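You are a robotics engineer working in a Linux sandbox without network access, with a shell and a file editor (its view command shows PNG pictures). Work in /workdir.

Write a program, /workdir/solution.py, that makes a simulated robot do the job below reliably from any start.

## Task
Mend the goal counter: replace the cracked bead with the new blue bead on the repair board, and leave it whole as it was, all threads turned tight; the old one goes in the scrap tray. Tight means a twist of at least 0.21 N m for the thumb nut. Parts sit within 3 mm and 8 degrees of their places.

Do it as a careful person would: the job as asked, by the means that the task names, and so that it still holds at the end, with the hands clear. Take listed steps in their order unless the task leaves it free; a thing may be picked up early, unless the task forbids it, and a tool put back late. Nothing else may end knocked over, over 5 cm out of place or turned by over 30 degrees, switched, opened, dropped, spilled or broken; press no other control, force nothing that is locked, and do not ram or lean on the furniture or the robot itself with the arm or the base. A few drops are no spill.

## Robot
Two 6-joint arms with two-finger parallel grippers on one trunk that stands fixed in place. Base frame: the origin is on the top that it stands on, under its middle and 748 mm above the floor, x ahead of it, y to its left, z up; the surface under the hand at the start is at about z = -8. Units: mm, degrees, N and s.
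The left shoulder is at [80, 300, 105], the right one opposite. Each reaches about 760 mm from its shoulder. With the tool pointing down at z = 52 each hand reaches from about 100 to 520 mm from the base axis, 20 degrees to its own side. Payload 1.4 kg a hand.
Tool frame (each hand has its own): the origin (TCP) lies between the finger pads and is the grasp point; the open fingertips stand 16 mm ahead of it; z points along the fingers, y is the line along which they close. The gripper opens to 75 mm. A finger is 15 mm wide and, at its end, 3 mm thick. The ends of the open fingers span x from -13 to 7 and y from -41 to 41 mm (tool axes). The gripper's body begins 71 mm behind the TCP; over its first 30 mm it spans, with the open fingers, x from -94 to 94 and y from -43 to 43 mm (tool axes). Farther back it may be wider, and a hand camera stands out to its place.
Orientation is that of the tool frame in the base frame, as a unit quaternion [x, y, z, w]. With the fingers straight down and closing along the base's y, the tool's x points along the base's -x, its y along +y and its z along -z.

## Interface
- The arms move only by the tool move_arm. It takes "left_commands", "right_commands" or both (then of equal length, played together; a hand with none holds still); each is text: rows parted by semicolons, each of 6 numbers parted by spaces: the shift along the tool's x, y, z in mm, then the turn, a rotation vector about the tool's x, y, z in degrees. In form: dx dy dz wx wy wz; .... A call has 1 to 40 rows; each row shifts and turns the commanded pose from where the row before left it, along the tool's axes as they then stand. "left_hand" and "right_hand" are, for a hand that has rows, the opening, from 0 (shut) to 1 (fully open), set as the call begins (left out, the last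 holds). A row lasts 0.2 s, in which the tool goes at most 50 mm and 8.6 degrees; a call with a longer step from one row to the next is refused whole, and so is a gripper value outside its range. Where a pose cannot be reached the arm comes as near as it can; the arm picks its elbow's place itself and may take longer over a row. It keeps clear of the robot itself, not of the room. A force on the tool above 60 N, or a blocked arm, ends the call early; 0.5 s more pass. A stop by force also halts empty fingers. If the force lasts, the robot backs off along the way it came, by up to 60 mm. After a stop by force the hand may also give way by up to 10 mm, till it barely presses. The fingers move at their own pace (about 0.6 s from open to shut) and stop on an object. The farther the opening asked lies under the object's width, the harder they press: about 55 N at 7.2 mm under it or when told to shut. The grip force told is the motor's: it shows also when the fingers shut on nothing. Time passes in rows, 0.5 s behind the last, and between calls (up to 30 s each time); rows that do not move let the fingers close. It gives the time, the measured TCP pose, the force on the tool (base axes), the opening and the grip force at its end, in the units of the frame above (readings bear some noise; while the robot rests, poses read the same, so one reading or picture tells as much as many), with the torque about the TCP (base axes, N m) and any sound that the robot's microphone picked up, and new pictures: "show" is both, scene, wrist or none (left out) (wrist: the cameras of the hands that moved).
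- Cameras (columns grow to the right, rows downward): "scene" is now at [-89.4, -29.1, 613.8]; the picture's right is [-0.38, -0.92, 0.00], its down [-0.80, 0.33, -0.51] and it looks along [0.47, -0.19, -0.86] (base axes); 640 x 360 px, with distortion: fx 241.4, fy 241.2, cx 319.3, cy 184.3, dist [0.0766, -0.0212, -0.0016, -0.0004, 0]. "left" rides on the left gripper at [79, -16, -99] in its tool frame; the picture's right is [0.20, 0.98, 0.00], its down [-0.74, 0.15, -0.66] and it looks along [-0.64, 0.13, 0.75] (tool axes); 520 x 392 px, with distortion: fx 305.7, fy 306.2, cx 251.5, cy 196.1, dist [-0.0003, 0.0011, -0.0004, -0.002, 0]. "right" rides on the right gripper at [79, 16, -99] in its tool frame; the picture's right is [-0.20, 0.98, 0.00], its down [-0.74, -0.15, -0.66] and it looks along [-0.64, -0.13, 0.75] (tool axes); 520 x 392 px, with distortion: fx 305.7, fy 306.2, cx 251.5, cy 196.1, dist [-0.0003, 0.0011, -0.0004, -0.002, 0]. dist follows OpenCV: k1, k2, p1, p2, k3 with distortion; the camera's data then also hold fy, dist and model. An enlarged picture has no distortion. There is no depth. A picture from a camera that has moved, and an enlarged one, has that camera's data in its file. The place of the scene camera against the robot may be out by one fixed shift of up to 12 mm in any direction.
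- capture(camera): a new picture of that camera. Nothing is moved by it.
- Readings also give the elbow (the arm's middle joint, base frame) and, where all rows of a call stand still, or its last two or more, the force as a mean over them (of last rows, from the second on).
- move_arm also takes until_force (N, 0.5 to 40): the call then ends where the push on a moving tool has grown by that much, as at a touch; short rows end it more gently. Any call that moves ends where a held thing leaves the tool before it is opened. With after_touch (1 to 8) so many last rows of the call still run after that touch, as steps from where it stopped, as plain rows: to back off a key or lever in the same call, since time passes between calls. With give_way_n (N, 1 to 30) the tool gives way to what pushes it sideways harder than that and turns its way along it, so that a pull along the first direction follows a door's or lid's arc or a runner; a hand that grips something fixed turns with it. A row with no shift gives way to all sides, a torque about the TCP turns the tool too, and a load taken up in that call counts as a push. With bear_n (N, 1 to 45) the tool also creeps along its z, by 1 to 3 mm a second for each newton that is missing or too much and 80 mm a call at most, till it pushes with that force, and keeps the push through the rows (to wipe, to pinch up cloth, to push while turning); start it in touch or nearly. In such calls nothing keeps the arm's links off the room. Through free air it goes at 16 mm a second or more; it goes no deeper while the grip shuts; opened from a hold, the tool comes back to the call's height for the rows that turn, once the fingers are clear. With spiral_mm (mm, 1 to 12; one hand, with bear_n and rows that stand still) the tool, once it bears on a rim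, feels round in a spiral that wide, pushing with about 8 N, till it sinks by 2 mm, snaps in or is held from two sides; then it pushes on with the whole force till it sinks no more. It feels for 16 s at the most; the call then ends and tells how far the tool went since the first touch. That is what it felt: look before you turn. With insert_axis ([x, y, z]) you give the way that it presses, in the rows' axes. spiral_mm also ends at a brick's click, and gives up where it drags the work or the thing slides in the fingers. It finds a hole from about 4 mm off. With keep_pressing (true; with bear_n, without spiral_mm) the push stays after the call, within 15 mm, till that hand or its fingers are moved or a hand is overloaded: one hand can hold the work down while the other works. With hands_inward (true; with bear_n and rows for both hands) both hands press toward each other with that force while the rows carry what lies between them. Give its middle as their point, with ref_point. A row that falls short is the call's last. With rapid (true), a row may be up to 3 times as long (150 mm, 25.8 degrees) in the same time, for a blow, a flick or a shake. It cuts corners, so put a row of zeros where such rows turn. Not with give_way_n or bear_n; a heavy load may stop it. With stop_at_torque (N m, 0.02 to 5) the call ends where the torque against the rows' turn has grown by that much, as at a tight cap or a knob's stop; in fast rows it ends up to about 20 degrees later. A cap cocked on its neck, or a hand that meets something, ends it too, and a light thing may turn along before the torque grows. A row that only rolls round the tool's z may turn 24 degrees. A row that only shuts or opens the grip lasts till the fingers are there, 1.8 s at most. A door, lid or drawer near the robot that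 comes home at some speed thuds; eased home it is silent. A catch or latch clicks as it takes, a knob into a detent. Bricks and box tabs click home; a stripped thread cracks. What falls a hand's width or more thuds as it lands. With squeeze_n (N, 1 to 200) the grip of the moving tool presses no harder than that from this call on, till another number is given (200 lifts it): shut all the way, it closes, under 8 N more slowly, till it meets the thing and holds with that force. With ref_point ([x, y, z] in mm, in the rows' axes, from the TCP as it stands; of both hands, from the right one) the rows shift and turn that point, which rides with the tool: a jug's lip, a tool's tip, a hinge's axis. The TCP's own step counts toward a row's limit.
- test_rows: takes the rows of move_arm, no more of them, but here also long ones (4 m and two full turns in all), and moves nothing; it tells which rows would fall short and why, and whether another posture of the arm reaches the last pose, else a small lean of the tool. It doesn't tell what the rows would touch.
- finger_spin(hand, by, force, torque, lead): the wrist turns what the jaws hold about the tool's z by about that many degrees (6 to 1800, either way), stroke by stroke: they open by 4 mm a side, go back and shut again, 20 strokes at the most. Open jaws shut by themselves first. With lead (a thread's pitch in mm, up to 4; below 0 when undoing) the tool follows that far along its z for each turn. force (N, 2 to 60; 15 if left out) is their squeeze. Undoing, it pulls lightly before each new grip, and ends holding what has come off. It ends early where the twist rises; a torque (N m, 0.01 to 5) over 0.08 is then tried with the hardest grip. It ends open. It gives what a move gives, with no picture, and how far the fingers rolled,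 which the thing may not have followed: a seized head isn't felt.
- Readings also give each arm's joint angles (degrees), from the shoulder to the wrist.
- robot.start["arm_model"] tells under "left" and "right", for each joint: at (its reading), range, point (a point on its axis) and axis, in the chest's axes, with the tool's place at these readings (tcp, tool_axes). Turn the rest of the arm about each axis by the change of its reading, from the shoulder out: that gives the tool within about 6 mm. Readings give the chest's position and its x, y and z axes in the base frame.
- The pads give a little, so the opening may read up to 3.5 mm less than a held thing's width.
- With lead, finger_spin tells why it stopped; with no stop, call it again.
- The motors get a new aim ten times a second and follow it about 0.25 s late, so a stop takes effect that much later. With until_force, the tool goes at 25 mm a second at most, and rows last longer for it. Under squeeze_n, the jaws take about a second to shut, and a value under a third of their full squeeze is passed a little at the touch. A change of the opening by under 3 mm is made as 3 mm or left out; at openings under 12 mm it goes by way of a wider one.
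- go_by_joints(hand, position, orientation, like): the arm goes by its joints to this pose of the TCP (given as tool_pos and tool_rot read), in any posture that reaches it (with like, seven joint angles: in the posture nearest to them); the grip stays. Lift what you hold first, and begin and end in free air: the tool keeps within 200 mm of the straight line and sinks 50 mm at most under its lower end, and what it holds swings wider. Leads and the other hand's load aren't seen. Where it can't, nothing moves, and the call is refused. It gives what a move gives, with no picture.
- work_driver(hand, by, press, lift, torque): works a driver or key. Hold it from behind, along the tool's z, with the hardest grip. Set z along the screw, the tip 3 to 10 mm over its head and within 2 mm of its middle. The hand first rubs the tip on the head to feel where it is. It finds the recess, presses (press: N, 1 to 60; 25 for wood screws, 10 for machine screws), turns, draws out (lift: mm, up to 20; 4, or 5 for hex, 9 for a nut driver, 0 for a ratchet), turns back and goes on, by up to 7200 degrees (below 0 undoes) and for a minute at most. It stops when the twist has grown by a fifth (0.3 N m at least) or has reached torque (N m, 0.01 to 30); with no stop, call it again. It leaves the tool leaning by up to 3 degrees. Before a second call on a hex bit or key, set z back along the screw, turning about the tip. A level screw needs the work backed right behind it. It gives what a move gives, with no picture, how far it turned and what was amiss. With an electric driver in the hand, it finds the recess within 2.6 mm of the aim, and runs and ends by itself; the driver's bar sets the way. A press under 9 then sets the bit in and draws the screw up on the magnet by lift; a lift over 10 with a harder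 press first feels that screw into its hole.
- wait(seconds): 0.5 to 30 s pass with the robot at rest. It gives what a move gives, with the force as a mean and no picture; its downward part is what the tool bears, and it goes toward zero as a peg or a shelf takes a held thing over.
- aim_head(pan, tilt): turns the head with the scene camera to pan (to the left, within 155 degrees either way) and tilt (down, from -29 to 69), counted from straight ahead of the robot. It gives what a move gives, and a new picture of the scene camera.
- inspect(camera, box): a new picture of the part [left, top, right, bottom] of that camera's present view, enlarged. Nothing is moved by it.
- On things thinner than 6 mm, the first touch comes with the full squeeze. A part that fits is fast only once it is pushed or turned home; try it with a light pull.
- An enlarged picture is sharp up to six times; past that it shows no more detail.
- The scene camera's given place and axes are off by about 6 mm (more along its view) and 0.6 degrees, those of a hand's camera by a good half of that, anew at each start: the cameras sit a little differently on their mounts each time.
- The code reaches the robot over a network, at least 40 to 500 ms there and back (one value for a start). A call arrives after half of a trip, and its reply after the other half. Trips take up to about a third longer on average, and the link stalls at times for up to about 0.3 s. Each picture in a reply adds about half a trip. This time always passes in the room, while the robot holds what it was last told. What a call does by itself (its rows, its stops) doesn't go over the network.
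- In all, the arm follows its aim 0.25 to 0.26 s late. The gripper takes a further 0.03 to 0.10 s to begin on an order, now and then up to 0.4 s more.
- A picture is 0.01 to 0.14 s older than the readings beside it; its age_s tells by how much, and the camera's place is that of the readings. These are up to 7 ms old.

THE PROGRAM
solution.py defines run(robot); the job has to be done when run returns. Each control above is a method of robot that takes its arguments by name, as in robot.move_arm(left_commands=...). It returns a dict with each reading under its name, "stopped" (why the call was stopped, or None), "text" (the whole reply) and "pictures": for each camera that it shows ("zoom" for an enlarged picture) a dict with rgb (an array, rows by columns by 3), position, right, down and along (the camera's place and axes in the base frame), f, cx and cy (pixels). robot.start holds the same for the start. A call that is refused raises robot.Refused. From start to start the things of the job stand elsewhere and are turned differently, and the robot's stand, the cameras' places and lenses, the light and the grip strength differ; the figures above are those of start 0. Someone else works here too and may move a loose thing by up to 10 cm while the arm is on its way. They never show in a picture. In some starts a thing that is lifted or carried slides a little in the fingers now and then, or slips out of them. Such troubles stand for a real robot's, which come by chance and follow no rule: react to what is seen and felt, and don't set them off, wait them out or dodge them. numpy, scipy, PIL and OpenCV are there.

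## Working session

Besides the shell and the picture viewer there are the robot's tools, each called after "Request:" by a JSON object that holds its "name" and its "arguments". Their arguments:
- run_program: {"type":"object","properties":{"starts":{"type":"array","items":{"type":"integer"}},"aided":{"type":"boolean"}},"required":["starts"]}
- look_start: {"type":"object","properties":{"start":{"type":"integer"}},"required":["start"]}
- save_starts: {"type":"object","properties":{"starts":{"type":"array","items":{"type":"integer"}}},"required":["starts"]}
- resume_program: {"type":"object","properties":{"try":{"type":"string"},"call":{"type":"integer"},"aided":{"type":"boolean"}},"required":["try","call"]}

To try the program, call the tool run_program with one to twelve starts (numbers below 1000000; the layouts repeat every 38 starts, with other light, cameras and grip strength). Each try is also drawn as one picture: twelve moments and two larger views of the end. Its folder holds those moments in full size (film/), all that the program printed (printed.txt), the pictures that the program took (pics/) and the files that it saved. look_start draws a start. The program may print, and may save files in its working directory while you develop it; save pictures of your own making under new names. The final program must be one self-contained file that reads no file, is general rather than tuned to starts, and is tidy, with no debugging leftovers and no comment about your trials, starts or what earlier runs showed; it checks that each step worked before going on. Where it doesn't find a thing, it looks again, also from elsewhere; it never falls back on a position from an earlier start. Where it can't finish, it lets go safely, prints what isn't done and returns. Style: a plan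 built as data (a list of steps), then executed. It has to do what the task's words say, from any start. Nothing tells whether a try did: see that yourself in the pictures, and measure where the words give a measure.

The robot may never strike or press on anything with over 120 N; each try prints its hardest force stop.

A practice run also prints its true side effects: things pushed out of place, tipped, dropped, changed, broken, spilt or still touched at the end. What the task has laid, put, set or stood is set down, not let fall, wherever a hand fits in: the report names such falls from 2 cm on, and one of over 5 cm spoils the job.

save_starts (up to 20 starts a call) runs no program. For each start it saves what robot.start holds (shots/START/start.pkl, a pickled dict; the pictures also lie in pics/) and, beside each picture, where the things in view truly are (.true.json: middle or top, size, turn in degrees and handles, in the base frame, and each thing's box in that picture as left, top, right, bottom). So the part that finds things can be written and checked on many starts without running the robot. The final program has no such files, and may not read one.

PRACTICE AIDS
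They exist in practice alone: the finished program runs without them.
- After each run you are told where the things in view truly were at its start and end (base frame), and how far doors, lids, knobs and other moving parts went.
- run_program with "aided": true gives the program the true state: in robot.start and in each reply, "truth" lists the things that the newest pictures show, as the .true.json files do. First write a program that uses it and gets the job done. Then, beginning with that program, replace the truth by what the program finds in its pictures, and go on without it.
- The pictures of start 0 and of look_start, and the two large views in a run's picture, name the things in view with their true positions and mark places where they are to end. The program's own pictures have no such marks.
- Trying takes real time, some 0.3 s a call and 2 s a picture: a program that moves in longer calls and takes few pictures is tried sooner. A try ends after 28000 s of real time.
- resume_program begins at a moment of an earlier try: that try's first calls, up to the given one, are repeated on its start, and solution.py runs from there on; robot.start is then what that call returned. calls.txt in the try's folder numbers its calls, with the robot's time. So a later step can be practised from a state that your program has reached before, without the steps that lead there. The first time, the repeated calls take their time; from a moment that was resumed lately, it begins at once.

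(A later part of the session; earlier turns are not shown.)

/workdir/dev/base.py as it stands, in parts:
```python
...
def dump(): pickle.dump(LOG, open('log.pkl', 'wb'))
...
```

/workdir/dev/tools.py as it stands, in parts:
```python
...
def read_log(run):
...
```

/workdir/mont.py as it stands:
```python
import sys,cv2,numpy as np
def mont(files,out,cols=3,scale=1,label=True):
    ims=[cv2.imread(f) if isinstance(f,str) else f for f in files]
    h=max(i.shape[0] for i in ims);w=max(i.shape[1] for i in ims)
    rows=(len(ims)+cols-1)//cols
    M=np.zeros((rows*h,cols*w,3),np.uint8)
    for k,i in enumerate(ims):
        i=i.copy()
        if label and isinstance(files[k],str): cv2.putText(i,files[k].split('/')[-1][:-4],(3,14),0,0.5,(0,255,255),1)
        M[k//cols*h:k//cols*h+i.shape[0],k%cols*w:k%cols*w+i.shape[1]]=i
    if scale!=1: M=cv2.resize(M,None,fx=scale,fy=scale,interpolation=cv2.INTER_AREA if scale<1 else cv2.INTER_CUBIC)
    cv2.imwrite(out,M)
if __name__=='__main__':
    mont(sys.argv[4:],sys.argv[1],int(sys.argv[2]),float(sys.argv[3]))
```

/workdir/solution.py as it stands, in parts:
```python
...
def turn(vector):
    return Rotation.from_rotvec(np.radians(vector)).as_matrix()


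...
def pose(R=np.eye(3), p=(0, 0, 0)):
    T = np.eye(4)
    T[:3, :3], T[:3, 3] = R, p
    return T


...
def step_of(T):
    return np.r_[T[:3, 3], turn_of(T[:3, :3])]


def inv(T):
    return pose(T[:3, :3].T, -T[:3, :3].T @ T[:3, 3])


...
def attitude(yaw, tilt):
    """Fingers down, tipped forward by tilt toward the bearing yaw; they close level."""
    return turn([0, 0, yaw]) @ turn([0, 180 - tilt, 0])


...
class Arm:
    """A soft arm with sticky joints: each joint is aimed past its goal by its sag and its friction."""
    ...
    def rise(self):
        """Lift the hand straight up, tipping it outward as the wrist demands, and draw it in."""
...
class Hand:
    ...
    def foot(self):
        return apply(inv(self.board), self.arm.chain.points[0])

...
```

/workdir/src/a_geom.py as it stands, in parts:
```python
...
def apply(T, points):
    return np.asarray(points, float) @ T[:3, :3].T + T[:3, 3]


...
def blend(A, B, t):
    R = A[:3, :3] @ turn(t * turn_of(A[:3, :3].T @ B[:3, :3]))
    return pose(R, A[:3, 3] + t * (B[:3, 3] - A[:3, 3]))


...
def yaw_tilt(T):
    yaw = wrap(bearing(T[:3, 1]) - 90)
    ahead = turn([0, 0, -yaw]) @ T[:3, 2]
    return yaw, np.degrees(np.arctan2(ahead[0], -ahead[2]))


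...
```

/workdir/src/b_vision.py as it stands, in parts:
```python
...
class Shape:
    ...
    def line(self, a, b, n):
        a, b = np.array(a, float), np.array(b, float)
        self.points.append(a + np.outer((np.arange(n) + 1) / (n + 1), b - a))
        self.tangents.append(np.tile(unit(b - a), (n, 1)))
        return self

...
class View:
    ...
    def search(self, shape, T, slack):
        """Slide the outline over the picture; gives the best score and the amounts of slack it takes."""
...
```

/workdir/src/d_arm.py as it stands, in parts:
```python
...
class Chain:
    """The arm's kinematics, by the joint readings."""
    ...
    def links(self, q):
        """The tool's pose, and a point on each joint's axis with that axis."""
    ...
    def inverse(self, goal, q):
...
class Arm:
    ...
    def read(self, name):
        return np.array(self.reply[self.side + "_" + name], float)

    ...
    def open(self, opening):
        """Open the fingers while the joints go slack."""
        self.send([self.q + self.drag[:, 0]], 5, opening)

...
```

```bash
cd /workdir && cat dev/rec.py; cat > /tmp/s.py <<'E'
import pickle,sys,numpy as np
np.set_printoptions(precision=0,suppress=True,linewidth=200)
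exec(open('src/a_geom.py').read()+open('src/b_vision.py').read()+open('src/c_models.py').read()+open('src/d_arm.py').read())
import glob
def load(p):
    f=open(p,'rb'); out=[]
    while True:
        try: out.append(pickle.load(f))
        except EOFError: return out
for r,side in (('020_start0','right'),('020_start6','left'),('020_start7','left')):
    L=load('runs/%s/log.pkl'%r)
    print(type(L[0]), len(L))
    break
E
python3 /tmp/s.py; sed -n 1,30p dev/tr.py; ls runs/020_start0 | head
```

```text
# ---- development logging
import pickle, time, traceback, sys, os
np.set_printoptions(precision=2, suppress=True, linewidth=200, sign=' ', floatmode='fixed')
class Rec:
    def __init__(s, robot):
        s.r = robot; s.start = robot.start; s.Refused = robot.Refused; s.last = robot.start; s.i = 0
        s.f = open('log.pkl', 'wb'); pickle.dump(('start', {}, robot.start), s.f)
    def __getattr__(s, n):
        def f(**k):
            r = getattr(s.r, n)(**k); s.last = r; s.i += 1
            light = dict(r); light['pictures'] = {c: {a: b for a, b in p.items() if a != 'rgb'} for c, p in r.get('pictures', {}).items()}
            pickle.dump((n, k, light), s.f); s.f.flush()
            return r
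        return f
def truth(r, name):
    t = r['truth']; t = t['things'] if isinstance(t, dict) else t
    return [x for x in t if x['name'] == name]
_run = run
ROBOT = [None]
def run(robot):
    t = time.process_time(); ROBOT[0] = Rec(robot)
    try: _run(ROBOT[0])
    except Exception: traceback.print_exc(file=sys.stdout)
    finally: print('cpu %.0f calls %d' % (time.process_time() - t, ROBOT[0].i))
<class 'tuple'> 201
"""tr.py run first last name...: true poses in the (true, first) board frame"""
import glob,sys
for f in sorted(glob.glob('/workdir/src/*.py'))+['/workdir/dev/tools.py']: exec(compile(open(f).read(),f,'exec'))
def things(r):
    t=r.get('truth',[]); return t['things'] if isinstance(t,dict) else t
def true_board(L):
    b=[x for r in L for x in things(r[2]) if x['name']=='repair board'][0]; s=(b['size'][0]+b['size'][1])/760
    return pose(turn([0,0,b['yaw']]),b['centre'][:2]+[b['foot_top_z'][0]+9*s]),b['yaw']
if __name__=='__main__':
    L=read_log('runs/'+sys.argv[1]); B,yaw=true_board(L); last={}
    for i in range(int(sys.argv[2]),min(len(L),int(sys.argv[3])+1)):
        for n in sys.argv[4:]:
            s=' '.join('%s y%d t%d'%(apply(inv(B),x['centre']).round().astype(int).tolist(),wrap(x['yaw']-yaw),x['tilt']) for x in things(L[i][2]) if n in x['name'])
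            if s and s!=last.get(n): print(i,n,s); last[n]=s
calls.txt
dbg.txt
film
film.png
log.pkl
pics
printed.txt
solution.py
```

```bash
cd /workdir && cat dev/tools.py; cat > /tmp/s.py <<'E'
import glob,sys
for f in sorted(glob.glob('/workdir/src/*.py'))+['/workdir/dev/tools.py']: exec(compile(open(f).read(),f,'exec'))
np.set_printoptions(precision=0,suppress=True,linewidth=200)
for r,side in (('020_start0','right'),('020_start6','left'),('020_start7','left')):
    L=read_log('runs/'+r)
    ch=Chain(L[0][2],side); n=0
    for i,(nm,k,rep) in enumerate(L):
        if 'would meet' in rep.get('text',''):
            q=np.array(rep[side+'_joint angles'])[Chain.JOINTS]
            T,P,A=ch.links(q)
            cam=apply(T,[79,16 if side=='right' else -16,-99])
            print(r,i,'q',q,'tcp',T[:3,3],'cam',cam,'elbow',P[2],'wrist',P[3],P[4],P[5], 'yt',np.array(yaw_tilt(T)))
            n+=1
            if n>2: break
    print(ch.limits.T, ch.points, ch.zero)
E
python3 /tmp/s.py
```

```text
import pickle,glob,sys,time,json,os
sys.path.insert(0,'/workdir')
from mont import mont
np.set_printoptions(precision=2,suppress=True,linewidth=200,sign=' ',floatmode='fixed')
def draw(view, shape, T, k=2, im=None, col=(0, 255, 0)):
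    if im is None: im = cv2.resize(view.rgb[..., ::-1], None, fx=k, fy=k, interpolation=cv2.INTER_CUBIC)
    for u in (view.outline(shape, T)[0] + .5) * k - .5: cv2.circle(im, tuple(np.rint(u * 8).astype(int)), 7, col, -1, cv2.LINE_AA, 3)
    return im
def tool_pose(r, side): return pose(Rotation.from_quat(r[side + '_tool_rot']).as_matrix(), r[side + '_tool_pos'])
def read_log(run):
    f=open(run+'/log.pkl','rb'); out=[]
    while True:
        try: x=pickle.load(f)
        except Exception: break
        if isinstance(x,list): return x
        out.append(x)
    files=sorted((f for f in glob.glob(run+'/pics/*.png') if '/000_' not in f),key=lambda f:int(os.path.basename(f).split('_')[0]))
    for x in out[1:]:
        for c,p in x[2].get('pictures',{}).items():
            if files: p['file']=files.pop(0); assert c in p['file'],p['file']
    return out
def with_pictures(run,i,r):
    r=dict(r); r['pictures']={c:(p if 'rgb' in p else dict(p,rgb=cv2.imread(p['file'])[...,::-1].copy())) for c,p in r.get('pictures',{}).items()}
    return r
class EndOfLog(BaseException): pass
class Replay:
    class Refused(Exception): pass
    def __init__(s,run):
        s.L=[x for x in read_log(run) if x[0]!='mark']; s.i=0; s.run=run; s.start=s.last=s.L[0][2]
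    def __getattr__(s,n):
        def f(**k):
            s.i+=1
            if s.i>=len(s.L) or s.L[s.i][0]!=n: raise EndOfLog('%d %s'%(s.i,n))
            s.last=with_pictures(s.run,s.i,s.L[s.i][2]); return s.last
        return f
def rectify(v,z,lim=(-260,260,-180,180),k=2):
    x,y=np.meshgrid(np.arange(lim[0],lim[1],1/k),np.arange(lim[3],lim[2],-1/k))
    uv=v.pixels(apply(inv(v.T),np.dstack([x,y,0*x+z]))).astype(np.float32)
    return cv2.remap(v.rgb[...,::-1].copy(),uv,None,cv2.INTER_CUBIC)
020_start0 170 q [ 70. -43. 152.  55. 125.  61.] tcp [ 165. -198.   45.] cam [  41. -188.   74.] elbow [   5. -450.  298.] wrist [  91. -214.  274.] [ 111. -160.  214.] [ 120. -196.  175.] yt [  4.  38.]
020_start0 174 q [ 71. -44. 152.  58. 126.  61.] tcp [ 162. -204.   45.] cam [  37. -196.   74.] elbow [   6. -456.  294.] wrist [  88. -218.  275.] [ 106. -165.  213.] [ 116. -201.  175.] yt [  4.  38.]
020_start0 178 q [ 72. -43. 152.  57. 126.  61.] tcp [ 162. -202.   46.] cam [  38. -194.   74.] elbow [  10. -453.  298.] wrist [  88. -214.  275.] [ 105. -161.  213.] [ 115. -197.  176.] yt [  5.  38.]
[[-148.  -88.    2.  -88.    2. -118.]
 [ 173.  118.  175.   88.  178.  118.]] [[  60. -300.   64.]
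 [  80. -300.  105.]
 [ 197. -299.  342.]
 [ 448. -297.  366.]
 [ 486. -297.  291.]
 [ 446. -297.  256.]] [  0.  26.  72.  83.  89.   1.]
020_start6 177 q [ -2. -48. 152.  64. 128.  70.] tcp [ 168.  373.   52.] cam [ 155.  249.   78.] elbow [-116.  294.  282.] wrist [ 136.  302.  280.] [ 190.  304.  216.] [ 157.  325.  181.] yt [ 76.  40.]
020_start6 179 q [ -2. -48. 152.  64. 128.  70.] tcp [ 168.  373.   52.] cam [ 154.  249.   78.] elbow [-116.  294.  281.] wrist [ 136.  303.  280.] [ 190.  304.  217.] [ 157.  325.  181.] yt [ 76.  39.]
020_start6 181 q [ -2. -49. 152.  64. 128.  70.] tcp [ 169.  372.   53.] cam [ 154.  248.   79.] elbow [-118.  295.  279.] wrist [ 134.  302.  281.] [ 189.  304.  218.] [ 156.  324.  182.] yt [ 76.  40.]
[[-148.  -88.    2.  -88.    2. -118.]
 [ 173.  118.  175.   88.  178.  118.]] [[  60.  300.   64.]
 [  80.  300.  105.]
 [ 194.  299.  343.]
 [ 445.  296.  368.]
 [ 483.  296.  293.]
 [ 443.  296.  259.]] [  1.  26.  73.  83.  89.   1.]
020_start7 172 q [-29. -34. 151.  55.  51. -73.] tcp [ 215.  303.   36.] cam [ 120.  385.   63.] elbow [-52. 238. 323.] wrist [ 163.  357.  266.] [ 206.  381.  198.] [ 186.  344.  165.] yt [-48.  40.]
020_start7 177 q [-30. -34. 151.  57.  50. -75.] tcp [ 211.  302.   39.] cam [ 118.  385.   64.] elbow [-51. 235. 323.] wrist [ 161.  359.  267.] [ 203.  383.  198.] [ 183.  345.  167.] yt [-48.  40.]
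020_start7 182 q [-30. -34. 151.  56.  50. -75.] tcp [ 211.  302.   37.] cam [ 118.  385.   62.] elbow [-51. 236. 323.] wrist [ 161.  359.  265.] [ 203.  382.  196.] [ 183.  345.  165.] yt [-49.  40.]
[[-148.  -88.    2.  -88.    2. -118.]
 [ 173.  118.  175.   88.  178.  118.]] [[  60.  300.   64.]
 [  80.  300.  105.]
 [ 193.  299.  344.]
 [ 445.  296.  358.]
 [ 483.  296.  284.]
 [ 443.  296.  249.]] [  1.  25.  75.  80.  89.   1.]
```

View /workdir/runs/020_start0/film.png

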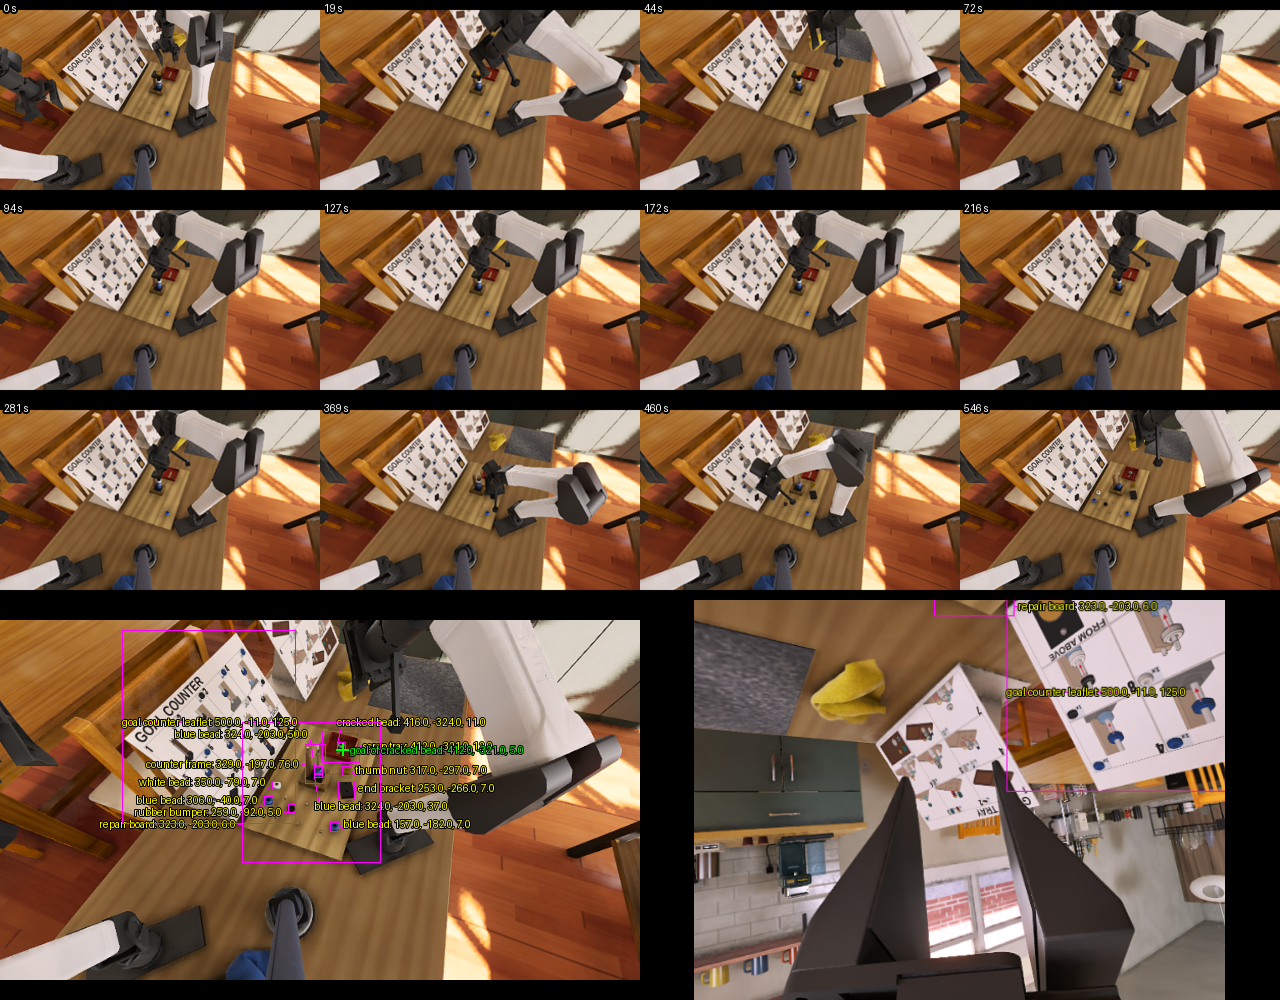

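```bash
cd /workdir && cat > /tmp/s.py <<'E'
import glob,sys
for f in sorted(glob.glob('/workdir/src/*.py'))+['/workdir/dev/tools.py']: exec(compile(open(f).read(),f,'exec'))
np.set_printoptions(precision=0,suppress=True,linewidth=200)
for r in sorted(glob.glob('runs/019_*')+glob.glob('runs/020_*')):
    L=read_log(r); out=[]
    for side in ('left','right'):
        ch=Chain(L[0][2],side); rows=[]
        for i,(nm,k,rep) in enumerate(L):
            if side+'_joint angles' not in rep: continue
            q=np.array(rep[side+'_joint angles'])[Chain.JOINTS]
            T,P,A=ch.links(q)
            cam=apply(T,[79,16 if side=='right' else -16,-99])
            rows.append((q[2],np.linalg.norm((cam-P[0])[:2])+max(0,cam[2]-130),cam[2],'would meet' in rep['text']))
        rows=np.array(rows)
        if np.ptp(rows[5:,0])>5: print(r,side,'max elbow',rows[rows[:,0].argmax()],'min cam',rows[rows[:,1].argmin()])
E
python3 /tmp/s.py; grep -l test_rows runs/*/solution.py | head -3
```

```text
runs/019_start0 right max elbow [ 149.  123.   72.    0.] min cam [ 143.  120.  104.    0.]
runs/019_start1 left max elbow [ 150.  111.   69.    0.] min cam [ 150.  111.   69.    0.]
runs/019_start10 left max elbow [ 140.  139.  111.    0.] min cam [ 135.  114.  136.    0.]
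runs/019_start12 right max elbow [ 159.  120.   41.    0.] min cam [ 152.  115.   72.    0.]
runs/019_start14 left max elbow [ 153.  110.   69.    0.] min cam [ 153.  110.   69.    0.]
runs/019_start5 left max elbow [ 150.  133.   67.    0.] min cam [ 140.  131.  107.    0.]
runs/019_start6 left max elbow [ 132.  203.   71.    0.] min cam [ 110.  156.  265.    0.]
runs/019_start7 left max elbow [ 152.  101.   67.    0.] min cam [ 152.  101.   67.    0.]
runs/019_start8 right max elbow [ 150.  121.   70.    0.] min cam [ 150.  121.   70.    0.]
runs/019_start9 left max elbow [ 147.  135.   67.    0.] min cam [ 147.  135.   67.    0.]
runs/020_start0 right max elbow [ 153.  105.   72.    1.] min cam [ 153.  105.   72.    1.]
runs/020_start10 left max elbow [ 150.  128.   51.    0.] min cam [ 138.  107.  127.    0.]
runs/020_start15 left max elbow [ 158.  116.   48.    0.] min cam [ 153.  114.   77.    0.]
runs/020_start16 right max elbow [ 164.  160.   21.    0.] min cam [ 139.  157.   98.    0.]
runs/020_start17 left max elbow [ 151.  151.   45.    0.] min cam [ 139.  125.  102.    0.]
runs/020_start18 left max elbow [ 147.  145.   73.    0.] min cam [ 139.  129.  100.    0.]
runs/020_start19 left max elbow [ 150.  162.   47.    0.] min cam [ 143.  123.  100.    0.]
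runs/020_start20 left max elbow [ 157.  117.   58.    0.] min cam [ 151.  113.   88.    0.]
runs/020_start21 left max elbow [ 118.  186.  202.    0.] min cam [ 118.  186.  202.    0.]
runs/020_start31 left max elbow [ 154.  140.   52.    0.] min cam [ 144.  119.  100.    0.]
runs/020_start6 left max elbow [ 152.  107.   78.    1.] min cam [ 152.  107.   78.    0.]
runs/020_start7 left max elbow [ 154.  138.   50.    0.] min cam [ 149.  100.   75.    0.]
```

```bash
cd /workdir && cat mk.sh dev/o_survey.py; cat > dev/o_self.py <<'E'

def _run(robot):
    import re
    rng = np.random.default_rng(int(abs(robot.start['left_tool_pos'][0])*10)); out = []
    arms = [Arm(robot, s) for s in ('left', 'right')]
    for a in arms: a.rise()
    for n in range(160):
        arm = arms[n % 2]; foot = arm.chain.points[0]; sg = np.sign(foot[1])
        if n % 8 < 6:
            b = rng.uniform(-75, 60) * sg; centre = foot * [1, 1, 0]; r0 = 260
            yaw = b + rng.uniform(-80, 80)
        else:
            b = rng.uniform(-20, 80) * sg; centre = np.array([-20., 0, 0]); r0 = 220
            yaw = -60 * sg + rng.uniform(-80, 80)
        tilt = rng.uniform(5, 48); z = rng.choice([15, 15, 45, 100, 170])
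        d = turn([0, 0, b]) @ [1, 0, 0]
        poses = [pose(attitude(yaw, tilt), centre + d * (r0 - 5 * i) + [0, 0, z]) for i in range(40)]
        rows = [step_of(inv(a) @ c) for a, c in zip([arm.aim] + poses, poses)]
        try: r = robot.test_rows(**{arm.side + '_commands': "; ".join(" ".join("%.3f" % v for v in row) for row in rows)})
        except robot.Refused as e: print('refused', e); continue
        out.append((arm.side, poses, r['text']))
        if n < 3: print(r['text'][:600])
    pickle.dump(out, open('self.pkl', 'wb'))
E
./mk.sh dev/o_self.py; tail -5 solution.py
```

```text
#!/bin/bash
# mk.sh [override files]: development build; mk.sh final: the clean program
cd /workdir
if [ "$1" = final ]; then cat src/*.py > solution.py; else cat src/*.py "$@" dev/rec.py dev/hooks.py > solution.py; fi
python3 -m py_compile solution.py

def repair_plan(bench):
    B = bench.hand.board
    print('scale %.3f' % bench.scale, 'bead', bench.new_bead.T[:3, 3], 'tray', step_of(bench.tray)[[0, 1, 5]], [b.name[:2] for b in bench.beads])
    return []
for n in ('raise_arms', 'learn_hand', 'read_beads', 'find_tray', 'pick_up', 'park', 'scrap', 'draw_off', 'thread_on', 'unscrew', 'screw_on', 'tighten', 'regroup', 'check_counter', 'give_up'):
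    hook(Job, n, None, (lambda n: lambda s, *a: dbg('==', n, *[getattr(x, 'name', '') for x in a]))(n))
hook(Job, 'read_beads', lambda s, p, r: dbg('  beads', [b.name for b in s.bench.beads]))
_T = [0]
def TIME(R): _T[0] = R.last.get('time_s', _T[0]); return _T[0]
```

Request:
{"name": "run_program", "arguments": {"starts": [0,6], "aided": true}}

```text
start 0: the program ran to its end; ended at 560 s after 209 calls; force stops 0; side effects: none; picture: runs/021_start0/film.png
truly, at the start (base frame, mm): blue bead middle [323.0, -203.0, 37.0], turned -43.0 degrees; blue bead middle [323.0, -203.0, 50.0], turned -43.0 degrees; blue bead middle [157.0, -182.0, 7.0], turned 107.0 degrees; blue bead middle [323.0, -203.0, 77.0], turned -43.0 degrees; white bead middle [323.0, -203.0, 90.0], turned -43.0 degrees; rubber bumper middle [323.0, -203.0, 101.0], turned -43.0 degrees; end bracket middle [329.0, -196.0, 131.0], turned -43.0 degrees; thumb nut middle [323.0, -203.0, 144.0], turned -43.0 degrees; cracked bead middle [323.0, -203.0, 63.0], turned -43.0 degrees; scrap top [409.0, -321.0, 5.0], turned -43.0 degrees; scrap tray middle [409.0, -321.0, 12.0], turned -43.0 degrees; counter frame middle [328.0, -197.0, 76.0], turned -43.0 degrees; repair board middle [323.0, -203.0, 6.0], turned -43.0 degrees; goal counter leaflet middle [500.0, -11.0, 125.0], turned -44.0 degrees; linen napkin middle [720.0, -541.0, 9.0], its own corners [[724.0, -515.0, -7.0], [807.0, -569.0, -5.0], [817.0, -550.0, 13.0], [631.0, -441.0, -7.0]], 28% lying open
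truly, at the end (base frame, mm): rubber bumper middle [324.0, -203.0, 26.0], turned -42.0 degrees; blue bead middle [324.0, -203.0, 37.0], turned -42.0 degrees; blue bead middle [323.0, -202.0, 50.0], turned -42.0 degrees; blue bead middle [157.0, -182.0, 7.0], turned 107.0 degrees; blue bead middle [306.0, -39.0, 7.0], turned -45.0 degrees; white bead middle [350.0, -80.0, 7.0], turned -54.0 degrees; rubber bumper middle [259.0, -94.0, 5.0], turned -45.0 degrees; end bracket middle [253.0, -267.0, 7.0], turned -106.0 degrees; thumb nut middle [317.0, -297.0, 7.0], turned -7.0 degrees; cracked bead middle [412.0, -326.0, 11.0], turned -93.0 degrees; scrap top [411.0, -321.0, 5.0], turned -43.0 degrees; counter frame middle [329.0, -197.0, 76.0], turned -42.0 degrees; scrap tray middle [411.0, -321.0, 12.0], turned -43.0 degrees; repair board middle [323.0, -203.0, 6.0], turned -43.0 degrees; goal counter leaflet middle [500.0, -11.0, 125.0], turned -44.0 degrees
Trying to put on the new bead: the arm stopped: out of reach.
Trying to put on the new bead: the arm stopped: out of reach.
Trying to put on the new bead: the arm stopped: out of reach.
Trying to put on the new bead: the arm stopped: out of reach.
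Trying to put on the new bead: the arm stopped: out of reach.
Trying to put on the new bead: the arm stopped: out of reach.
Trying to put on the new bead: the arm stopped: out of reach.
Trying to put on the new bead: the arm stopped: out of reach.
Not done: put on the new bead; put on the blue bead; put on the white bead; put on the bumper; put on the end bracket; run the thumb nut down; tighten the thumb nut; look the counter over; take the hand away.
cpu 16 calls 209

start 6: the program ran to its end; ended at 961 s after 370 calls; force stops 0; side effects: none; picture: runs/021_start6/film.png
truly, at the start (base frame, mm): blue bead middle [279.0, 278.0, 40.0], turned -90.0 degrees; blue bead middle [279.0, 278.0, 52.0], turned -90.0 degrees; blue bead middle [279.0, 278.0, 79.0], turned -91.0 degrees; white bead middle [279.0, 278.0, 92.0], turned -91.0 degrees; rubber bumper middle [279.0, 278.0, 102.0], turned -91.0 degrees; end bracket middle [287.0, 277.0, 132.0], turned -92.0 degrees; thumb nut middle [279.0, 278.0, 144.0], turned -92.0 degrees; cracked bead middle [279.0, 278.0, 66.0], turned -91.0 degrees; scrap top [246.0, 140.0, 8.0], turned -92.0 degrees; guest tray leaflet middle [528.0, -280.0, 129.0], turned -92.0 degrees; counter frame middle [286.0, 278.0, 78.0], turned -92.0 degrees; goal counter leaflet middle [546.0, 256.0, 129.0], turned -93.0 degrees; linen napkin middle [282.0, -243.0, 13.0], its own corners [[304.0, -229.0, -3.0], [317.0, -327.0, -1.0], [338.0, -322.0, 17.0], [299.0, -110.0, -3.0]], 28% lying open; repair board middle [279.0, 278.0, 10.0], turned -92.0 degrees; scrap tray middle [246.0, 140.0, 15.0], turned -92.0 degrees
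truly, at the end (base frame, mm): rubber bumper middle [279.0, 279.0, 29.0], turned -92.0 degrees; blue bead middle [279.0, 279.0, 40.0], turned -92.0 degrees; blue bead middle [279.0, 279.0, 52.0], turned -92.0 degrees; blue bead middle [278.0, 279.0, 66.0], turned 31.0 degrees; blue bead middle [278.0, 279.0, 79.0], turned -85.0 degrees; white bead middle [278.0, 278.0, 92.0], turned -98.0 degrees; rubber bumper middle [279.0, 279.0, 102.0], turned -95.0 degrees; end bracket middle [288.0, 278.0, 132.0], turned -93.0 degrees; thumb nut middle [279.0, 278.0, 144.0], turned 47.0 degrees; cracked bead middle [251.0, 140.0, 15.0], turned -120.0 degrees; scrap top [246.0, 140.0, 8.0], turned -92.0 degrees; counter frame middle [286.0, 278.0, 78.0], turned -93.0 degrees; linen napkin middle [282.0, -243.0, 13.0], its own corners [[304.0, -229.0, -3.0], [317.0, -327.0, -1.0], [338.0, -322.0, 17.0], [299.0, -110.0, -3.0]], 28% lying open; guest tray leaflet middle [528.0, -280.0, 129.0], turned -92.0 degrees; repair board middle [279.0, 278.0, 10.0], turned -92.0 degrees; goal counter leaflet middle [546.0, 256.0, 129.0], turned -93.0 degrees
The counter is mended.
cpu 19 calls 370
```

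```bash
cd /workdir && sed -i 's/^def _run/def run/' dev/o_self.py && ./mk.sh dev/o_self.py
```

```text
(no output)
```

Request:
{"name": "run_program", "arguments": {"starts": [0,6], "aided": true}}

```text
start 0: the program ran to its end; ended at 49 s after 164 calls; force stops 0; side effects: none; picture: runs/022_start0/film.png
truly, at the start (base frame, mm): blue bead middle [323.0, -203.0, 37.0], turned -43.0 degrees; blue bead middle [323.0, -203.0, 50.0], turned -43.0 degrees; blue bead middle [157.0, -182.0, 7.0], turned 107.0 degrees; blue bead middle [323.0, -203.0, 77.0], turned -43.0 degrees; white bead middle [323.0, -203.0, 90.0], turned -43.0 degrees; rubber bumper middle [323.0, -203.0, 101.0], turned -43.0 degrees; end bracket middle [329.0, -196.0, 131.0], turned -43.0 degrees; thumb nut middle [323.0, -203.0, 144.0], turned -43.0 degrees; cracked bead middle [323.0, -203.0, 63.0], turned -43.0 degrees; scrap top [409.0, -321.0, 5.0], turned -43.0 degrees; scrap tray middle [409.0, -321.0, 12.0], turned -43.0 degrees; counter frame middle [328.0, -197.0, 76.0], turned -43.0 degrees; repair board middle [323.0, -203.0, 6.0], turned -43.0 degrees; goal counter leaflet middle [500.0, -11.0, 125.0], turned -44.0 degrees; linen napkin middle [720.0, -541.0, 9.0], its own corners [[724.0, -515.0, -7.0], [807.0, -569.0, -5.0], [817.0, -550.0, 13.0], [631.0, -441.0, -7.0]], 28% lying open
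truly, at the end (base frame, mm): blue bead middle [323.0, -203.0, 37.0], turned -43.0 degrees; blue bead middle [323.0, -203.0, 50.0], turned -43.0 degrees; blue bead middle [157.0, -182.0, 7.0], turned 107.0 degrees; blue bead middle [323.0, -203.0, 77.0], turned -43.0 degrees; white bead middle [323.0, -203.0, 90.0], turned -43.0 degrees; rubber bumper middle [323.0, -203.0, 101.0], turned -43.0 degrees; end bracket middle [329.0, -196.0, 131.0], turned -43.0 degrees; thumb nut middle [323.0, -203.0, 144.0], turned -43.0 degrees; cracked bead middle [323.0, -203.0, 63.0], turned -43.0 degrees; scrap top [409.0, -321.0, 5.0], turned -43.0 degrees; counter frame middle [328.0, -197.0, 76.0], turned -43.0 degrees; scrap tray middle [409.0, -321.0, 12.0], turned -43.0 degrees; repair board middle [323.0, -203.0, 6.0], turned -43.0 degrees; goal counter leaflet middle [500.0, -11.0, 125.0], turned -44.0 degrees
left hand would fall short: row 8, 9, 10, 11, 12, 13, 14, 15, 16, 17, 18, 19, 20, 21, 22, 23, 24, 25, 26, 27, 28, 29, 30, 31, 32, 33, 34, 35, 36, 37, 38, 39, 40 (row 8: the arm would meet the robot's body; short by 4.0 mm and 0.0 degrees; no clear posture reaches the last pose from here)
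right hand would fall short: row 23, 24, 25, 26, 27, 28, 29, 30, 31, 32, 33, 34, 35, 36, 37, 38, 39, 40 (row 23: joint 4 at its end (1 is at the shoulder); short by 4.0 mm and 0.0 degrees; no clear posture reaches the last pose from here; it does with the tool turned by [-13.0, -18.0, -20.0] degrees about the base axes)
left hand would fall short: row 25, 26, 27, 28, 29, 30, 31, 32, 33, 34, 35, 36, 37, 38, 39, 40 (row 25: the arm would meet the robot's body; short by 6.0 mm and 0.0 degrees; no clear posture reaches the last pose from here)
cpu 1 calls 164

start 6: the program ran to its end; ended at 20 s after 164 calls; force stops 0; side effects: none; picture: runs/022_start6/film.png
truly, at the start (base frame, mm): blue bead middle [279.0, 278.0, 40.0], turned -90.0 degrees; blue bead middle [279.0, 278.0, 52.0], turned -90.0 degrees; blue bead middle [279.0, 278.0, 79.0], turned -91.0 degrees; white bead middle [279.0, 278.0, 92.0], turned -91.0 degrees; rubber bumper middle [279.0, 278.0, 102.0], turned -91.0 degrees; end bracket middle [287.0, 277.0, 132.0], turned -92.0 degrees; thumb nut middle [279.0, 278.0, 144.0], turned -92.0 degrees; cracked bead middle [279.0, 278.0, 66.0], turned -91.0 degrees; scrap top [246.0, 140.0, 8.0], turned -92.0 degrees; guest tray leaflet middle [528.0, -280.0, 129.0], turned -92.0 degrees; counter frame middle [286.0, 278.0, 78.0], turned -92.0 degrees; goal counter leaflet middle [546.0, 256.0, 129.0], turned -93.0 degrees; linen napkin middle [282.0, -243.0, 13.0], its own corners [[304.0, -229.0, -3.0], [317.0, -327.0, -1.0], [338.0, -322.0, 17.0], [299.0, -110.0, -3.0]], 28% lying open; repair board middle [279.0, 278.0, 10.0], turned -92.0 degrees; scrap tray middle [246.0, 140.0, 15.0], turned -92.0 degrees
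truly, at the end (base frame, mm): blue bead middle [279.0, 278.0, 40.0], turned -90.0 degrees; blue bead middle [279.0, 278.0, 52.0], turned -90.0 degrees; blue bead middle [165.0, 389.0, 11.0], turned 97.0 degrees; blue bead middle [279.0, 278.0, 79.0], turned -91.0 degrees; white bead middle [279.0, 278.0, 92.0], turned -91.0 degrees; rubber bumper middle [279.0, 278.0, 102.0], turned -91.0 degrees; end bracket middle [287.0, 277.0, 132.0], turned -92.0 degrees; thumb nut middle [279.0, 278.0, 144.0], turned -92.0 degrees; cracked bead middle [279.0, 278.0, 66.0], turned -91.0 degrees; scrap top [246.0, 140.0, 8.0], turned -92.0 degrees; counter frame middle [286.0, 278.0, 78.0], turned -92.0 degrees; linen napkin middle [282.0, -243.0, 13.0], its own corners [[304.0, -229.0, -3.0], [317.0, -327.0, -1.0], [338.0, -322.0, 17.0], [299.0, -110.0, -3.0]], 28% lying open; guest tray leaflet middle [528.0, -280.0, 129.0], turned -92.0 degrees; repair board middle [279.0, 278.0, 10.0], turned -92.0 degrees; goal counter leaflet middle [546.0, 256.0, 129.0], turned -93.0 degrees; scrap tray middle [246.0, 140.0, 15.0], turned -92.0 degrees
left hand would fall short: row 31, 32, 33, 34, 35, 36, 37, 38, 39, 40 (row 31: the arm would meet the robot's body; short by 5.0 mm and 0.0 degrees; no clear posture reaches the last pose from here)
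right hand would fall short: row 26, 27, 28, 29, 30, 31, 32, 33, 34, 35, 36, 37, 38, 39, 40 (row 26: the arm would meet the robot's body; short by 3.0 mm and 0.0 degrees; no clear posture reaches the last pose from here)
left hand would fall short: row 19, 20, 21, 22, 23, 24, 25, 26, 27, 28, 29, 30, 31, 32, 33, 34, 35, 36, 37, 38, 39, 40 (row 19: the arm would meet the robot's body; short by 6.0 mm and 0.0 degrees; no clear posture reaches the last pose from here)
cpu 1 calls 164
```

```bash
cd /workdir && cat > /tmp/s.py <<'E'
import glob,sys,re
for f in sorted(glob.glob('/workdir/src/*.py'))+['/workdir/dev/tools.py']: exec(compile(open(f).read(),f,'exec'))
np.set_printoptions(precision=0,suppress=True,linewidth=200)
S=[]
for r in ('022_start0','022_start6'):
    L=read_log('runs/'+r)
    for side,poses,text in pickle.load(open('runs/%s/self.pkl'%r,'rb')):
        m=re.search(r'\(row (\d+): ([^;]*); short by ([\d.]+)',text)
        if not m or 'meet' not in m[2] or m[1]=='1': continue
        i=int(m[1])-1; T=blend(poses[i],poses[i-1],float(m[3])/5)
        ch=Chain(L[0][2],side); q=ch.zero.copy()
        for t in np.linspace(0,1,6): q=ch.inverse(blend(ch.end,poses[0],t),q) if q is not None else None
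        for P in poses[:i]+[T]: q=ch.inverse(P,q) if q is not None else None
        if q is None: continue
        _,P,A=ch.links(q); sg=1 if side=='left' else -1
        cam=apply(T,[79,-16*sg,-99])
        S.append((side,T,q,P,cam,sg))
pickle.dump(S,open('/tmp/self.pkl','wb'))
im=np.full((900,1500,3),255,np.uint8)
for side,T,q,P,cam,sg in S:
    c=cam*[1,sg,1]; col=(int(min(255,c[2])),0,255-int(min(255,c[2])))
    cv2.circle(im,(int(200+c[0]*1.3),int(700-c[1]*1.3)),3,col,-1)
    d=turn([0,0,-q[0]])@(cam-P[0]*[1,1,0])
    if np.hypot(*d[:2])<200:
        cv2.circle(im,(int(700+np.hypot(*d[:2])*2),int(800-d[2]*2)),3,col,-1)
        cv2.circle(im,(int(1150+d[0]*2),int(400-d[1]*2)),3,col,-1)
for p in ((0,0),(60,300)): cv2.circle(im,(int(200+p[0]*1.3),int(700-p[1]*1.3)),130,(0,160,0),1)
cv2.circle(im,(1150,400),200,(0,160,0),1)
for r in (50,100,150): cv2.line(im,(700+2*r,0),(700+2*r,800),(0,160,0))
for z in (0,100,200): cv2.line(im,(700,800-2*z),(1000,800-2*z),(0,160,0))
cv2.imwrite('/tmp/self.png',im); print(len(S))
E
python3 /tmp/s.py
```

```text
236
```

View /tmp/self.png

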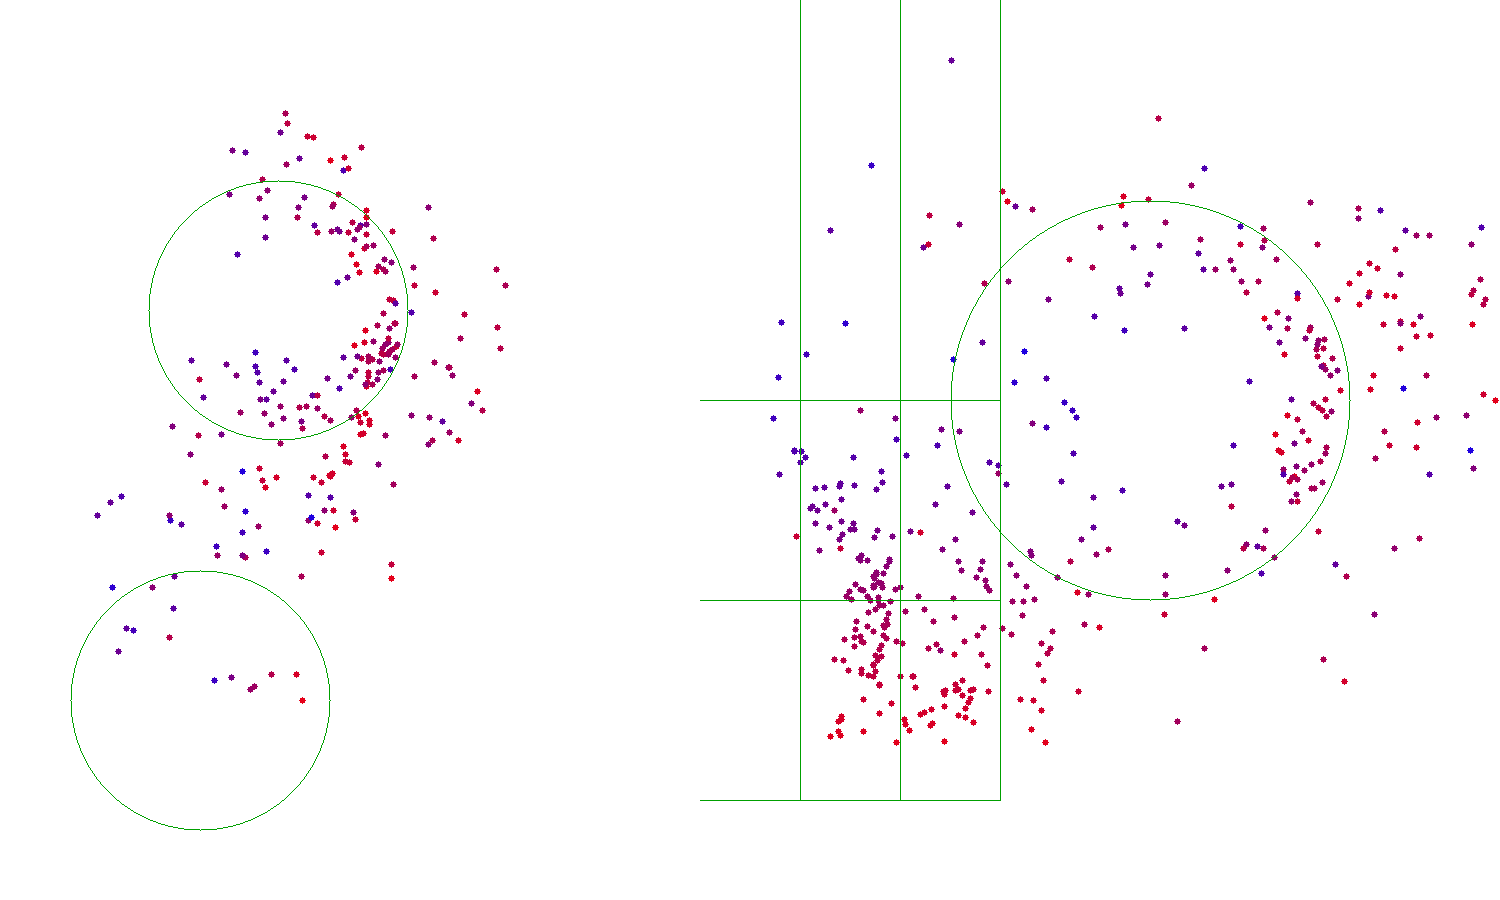

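```bash
cd /workdir && cat > /tmp/s2.py <<'E'
import glob,sys,re
for f in sorted(glob.glob('/workdir/src/*.py'))+['/workdir/dev/tools.py']: exec(compile(open(f).read(),f,'exec'))
np.set_printoptions(precision=0,suppress=True,linewidth=200)
S=pickle.load(open('/tmp/self.pkl','rb'))
rows=[]
for side,T,q,P,cam,sg in S:
    m=np.array([1,sg,1]); f=P[0]*m
    r=np.hypot(*(cam*m-f)[:2]); rt=np.hypot(*(T[:3,3]*m-f)[:2])
    y,t=yaw_tilt(T)
    if r>97: rows.append((r,cam*m-f*[1,1,0],rt,T[:3,3]*m-f*[1,1,0],y*sg,t,q[2]))
for x in sorted(rows,key=lambda x:(x[3][2].round(-1),x[0])): print('%.0f'%x[0],x[1],'tcp %.0f'%x[2],x[3],'y%.0f t%.0f e%.0f'%x[4:])
E
python3 /tmp/s2.py | awk 'NR%2==0' 
```

```text
98 [ 68.  71.  29.] tcp 225 [ 149.  168.   15.] y43 t45 e165
100 [ 46.  89.  62.] tcp 157 [ 153.   36.   15.] y-34 t30 e155
101 [-12. 101.  78.] tcp 127 [ 97.  81.  15.] y-18 t21 e154
103 [ 62. -82.  38.] tcp 222 [  84. -205.   15.] y-87 t41 e160
105 [ 68. -80.  35.] tcp 155 [ 155.   12.   15.] y39 t42 e162
107 [ 105.   19.   62.] tcp 140 [  98. -100.   15.] y-101 t30 e155
110 [ 71. -85.  43.] tcp 235 [ 149. -182.   15.] y-58 t39 e158
112 [ 70. -88.  44.] tcp 236 [ 163. -171.   15.] y-49 t38 e157
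115 [ 64. -96.  37.] tcp 180 [176. -39.  15.] y20 t41 e161
116 [  50. -105.   38.] tcp 154 [151. -30.  15.] y29 t41 e160
122 [  54.  109.   54.] tcp 231 [ 162.  165.   15.] y20 t33 e151
122 [  40.  115.   29.] tcp 187 [ 164.   89.   15.] y-19 t45 e156
127 [ 82. -97. 101.] tcp 124 [123. -12.  15.] y54 t9 e151
128 [  52. -117.   58.] tcp 241 [ 146. -192.   15.] y-46 t32 e150
129 [  55. -117.   55.] tcp 130 [128. -21.  15.] y45 t33 e156
131 [ -12. -131.   60.] tcp 232 [  64. -223.   15.] y-58 t31 e150
133 [  42. -126.   46.] tcp 247 [  15. -247.   15.] y-110 t37 e152
134 [  40. -128.   49.] tcp 252 [  28. -251.   15.] y-103 t36 e151
135 [  23.  133.   55.] tcp 229 [ 131.  188.   15.] y19 t33 e149
137 [ -10. -136.   39.] tcp 236 [  83. -221.   15.] y-50 t41 e158
141 [  65.  125.   73.] tcp 129 [ 126.   29.   15.] y-66 t24 e151
144 [   7.  143.   67.] tcp 130 [ 104.   78.   15.] y-42 t27 e151
160 [  43. -154.   50.] tcp 129 [116. -56.  15.] y46 t35 e152
167 [  30. -164.   50.] tcp 289 [  44. -286.   15.] y-91 t36 e145
171 [ 139. -100.   45.] tcp 129 [ 127.   23.   15.] y88 t38 e151
173 [  44. -167.   29.] tcp 297 [  43. -294.   15.] y-98 t45 e152
194 [ -46. -189.  103.] tcp 242 [  31. -240.   15.] y-44 t7 e129
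215 [  88. -196.   61.] tcp 311 [  47. -308.   15.] y-118 t30 e131
266 [ -84. -252.   74.] tcp 276 [  27. -275.   15.] y-20 t24 e128
281 [  14. -280.   39.] tcp 379 [ 108. -364.   15.] y-49 t40 e128
293 [ -21. -292.  102.] tcp 268 [  67. -259.   15.] y11 t8 e125
105 [-43. -96. 134.] tcp 115 [  47. -105.   45.] y-16 t7 e145
117 [105. -51.  89.] tcp 136 [ 118.   68.   45.] y76 t31 e151
128 [  51.  117.   55.] tcp 230 [ 174.  150.   45.] y8 t47 e154
140 [ 116.   79.  115.] tcp 136 [133. -27.  45.] y-89 t18 e144
143 [134. -51. 107.] tcp 137 [ 123.   60.   45.] y87 t22 e146
145 [ -44. -138.  105.] tcp 138 [  68. -120.   45.] y1 t23 e146
155 [ 116. -103.  118.] tcp 135 [135.  -0.  45.] y71 t16 e145
156 [ -41. -151.   99.] tcp 138 [  70. -119.   45.] y8 t26 e146
162 [132. -94.  99.] tcp 138 [ 136.   21.   45.] y80 t26 e145
165 [149. -72. 124.] tcp 134 [ 131.   26.   45.] y91 t13 e144
167 [ -15. -167.  100.] tcp 136 [  84. -107.   45.] y23 t25 e145
174 [171. -29.  73.] tcp 135 [ 110.   79.   45.] y112 t38 e145
176 [ 175.   19.   84.] tcp 133 [  86.  101.   45.] y129 t33 e144
192 [ -25. -190.   88.] tcp 293 [  43. -290.   45.] y-63 t32 e135
285 [ -36. -283.  133.] tcp 247 [  48. -243.   45.] y15 t7 e125
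103 [103.  -2. 172.] tcp 114 [ 59. -98. 100.] y-124 t17 e135
119 [  50.  108.  177.] tcp 115 [ 112.   27.  100.] y-62 t14 e134
124 [-25. 121. 157.] tcp 120 [  84.   86.  100.] y-26 t25 e135
129 [ -67. -111.  119.] tcp 125 [  59. -110.  100.] y-7 t43 e139
136 [   2.  136.  144.] tcp 121 [ 101.   67.  100.] y-43 t31 e134
145 [  24. -143.  169.] tcp 238 [ -29. -237.  100.] y-128 t19 e122
153 [127. -86. 158.] tcp 117 [ 114.   27.  100.] y88 t24 e134
173 [ -27. -171.  186.] tcp 260 [   4. -260.  100.] y-81 t8 e110
187 [-120. -143.  173.] tcp 221 [ -45. -216.  100.] y-53 t16 e122
191 [ -27. -189.  130.] tcp 307 [  11. -307.  100.] y-80 t38 e129
211 [-139. -158.  156.] tcp 222 [ -41. -218.  100.] y-39 t25 e124
243 [ -80. -229.  164.] tcp 319 [ -15. -319.  100.] y-62 t21 e108
271 [-116. -245.  157.] tcp 298 [ -15. -298.  100.] y-36 t25 e111
127 [ -27. -124.  220.] tcp 244 [ -46. -240.  170.] y-107 t28 e113
162 [  26. -160.  224.] tcp 268 [ -14. -268.  170.] y-119 t26 e106
186 [  -9. -186.  195.] tcp 311 [ -19. -311.  170.] y-102 t40 e115
289 [ -49. -285.  196.] tcp 266 [  73. -256.  170.] y6 t40 e97
```

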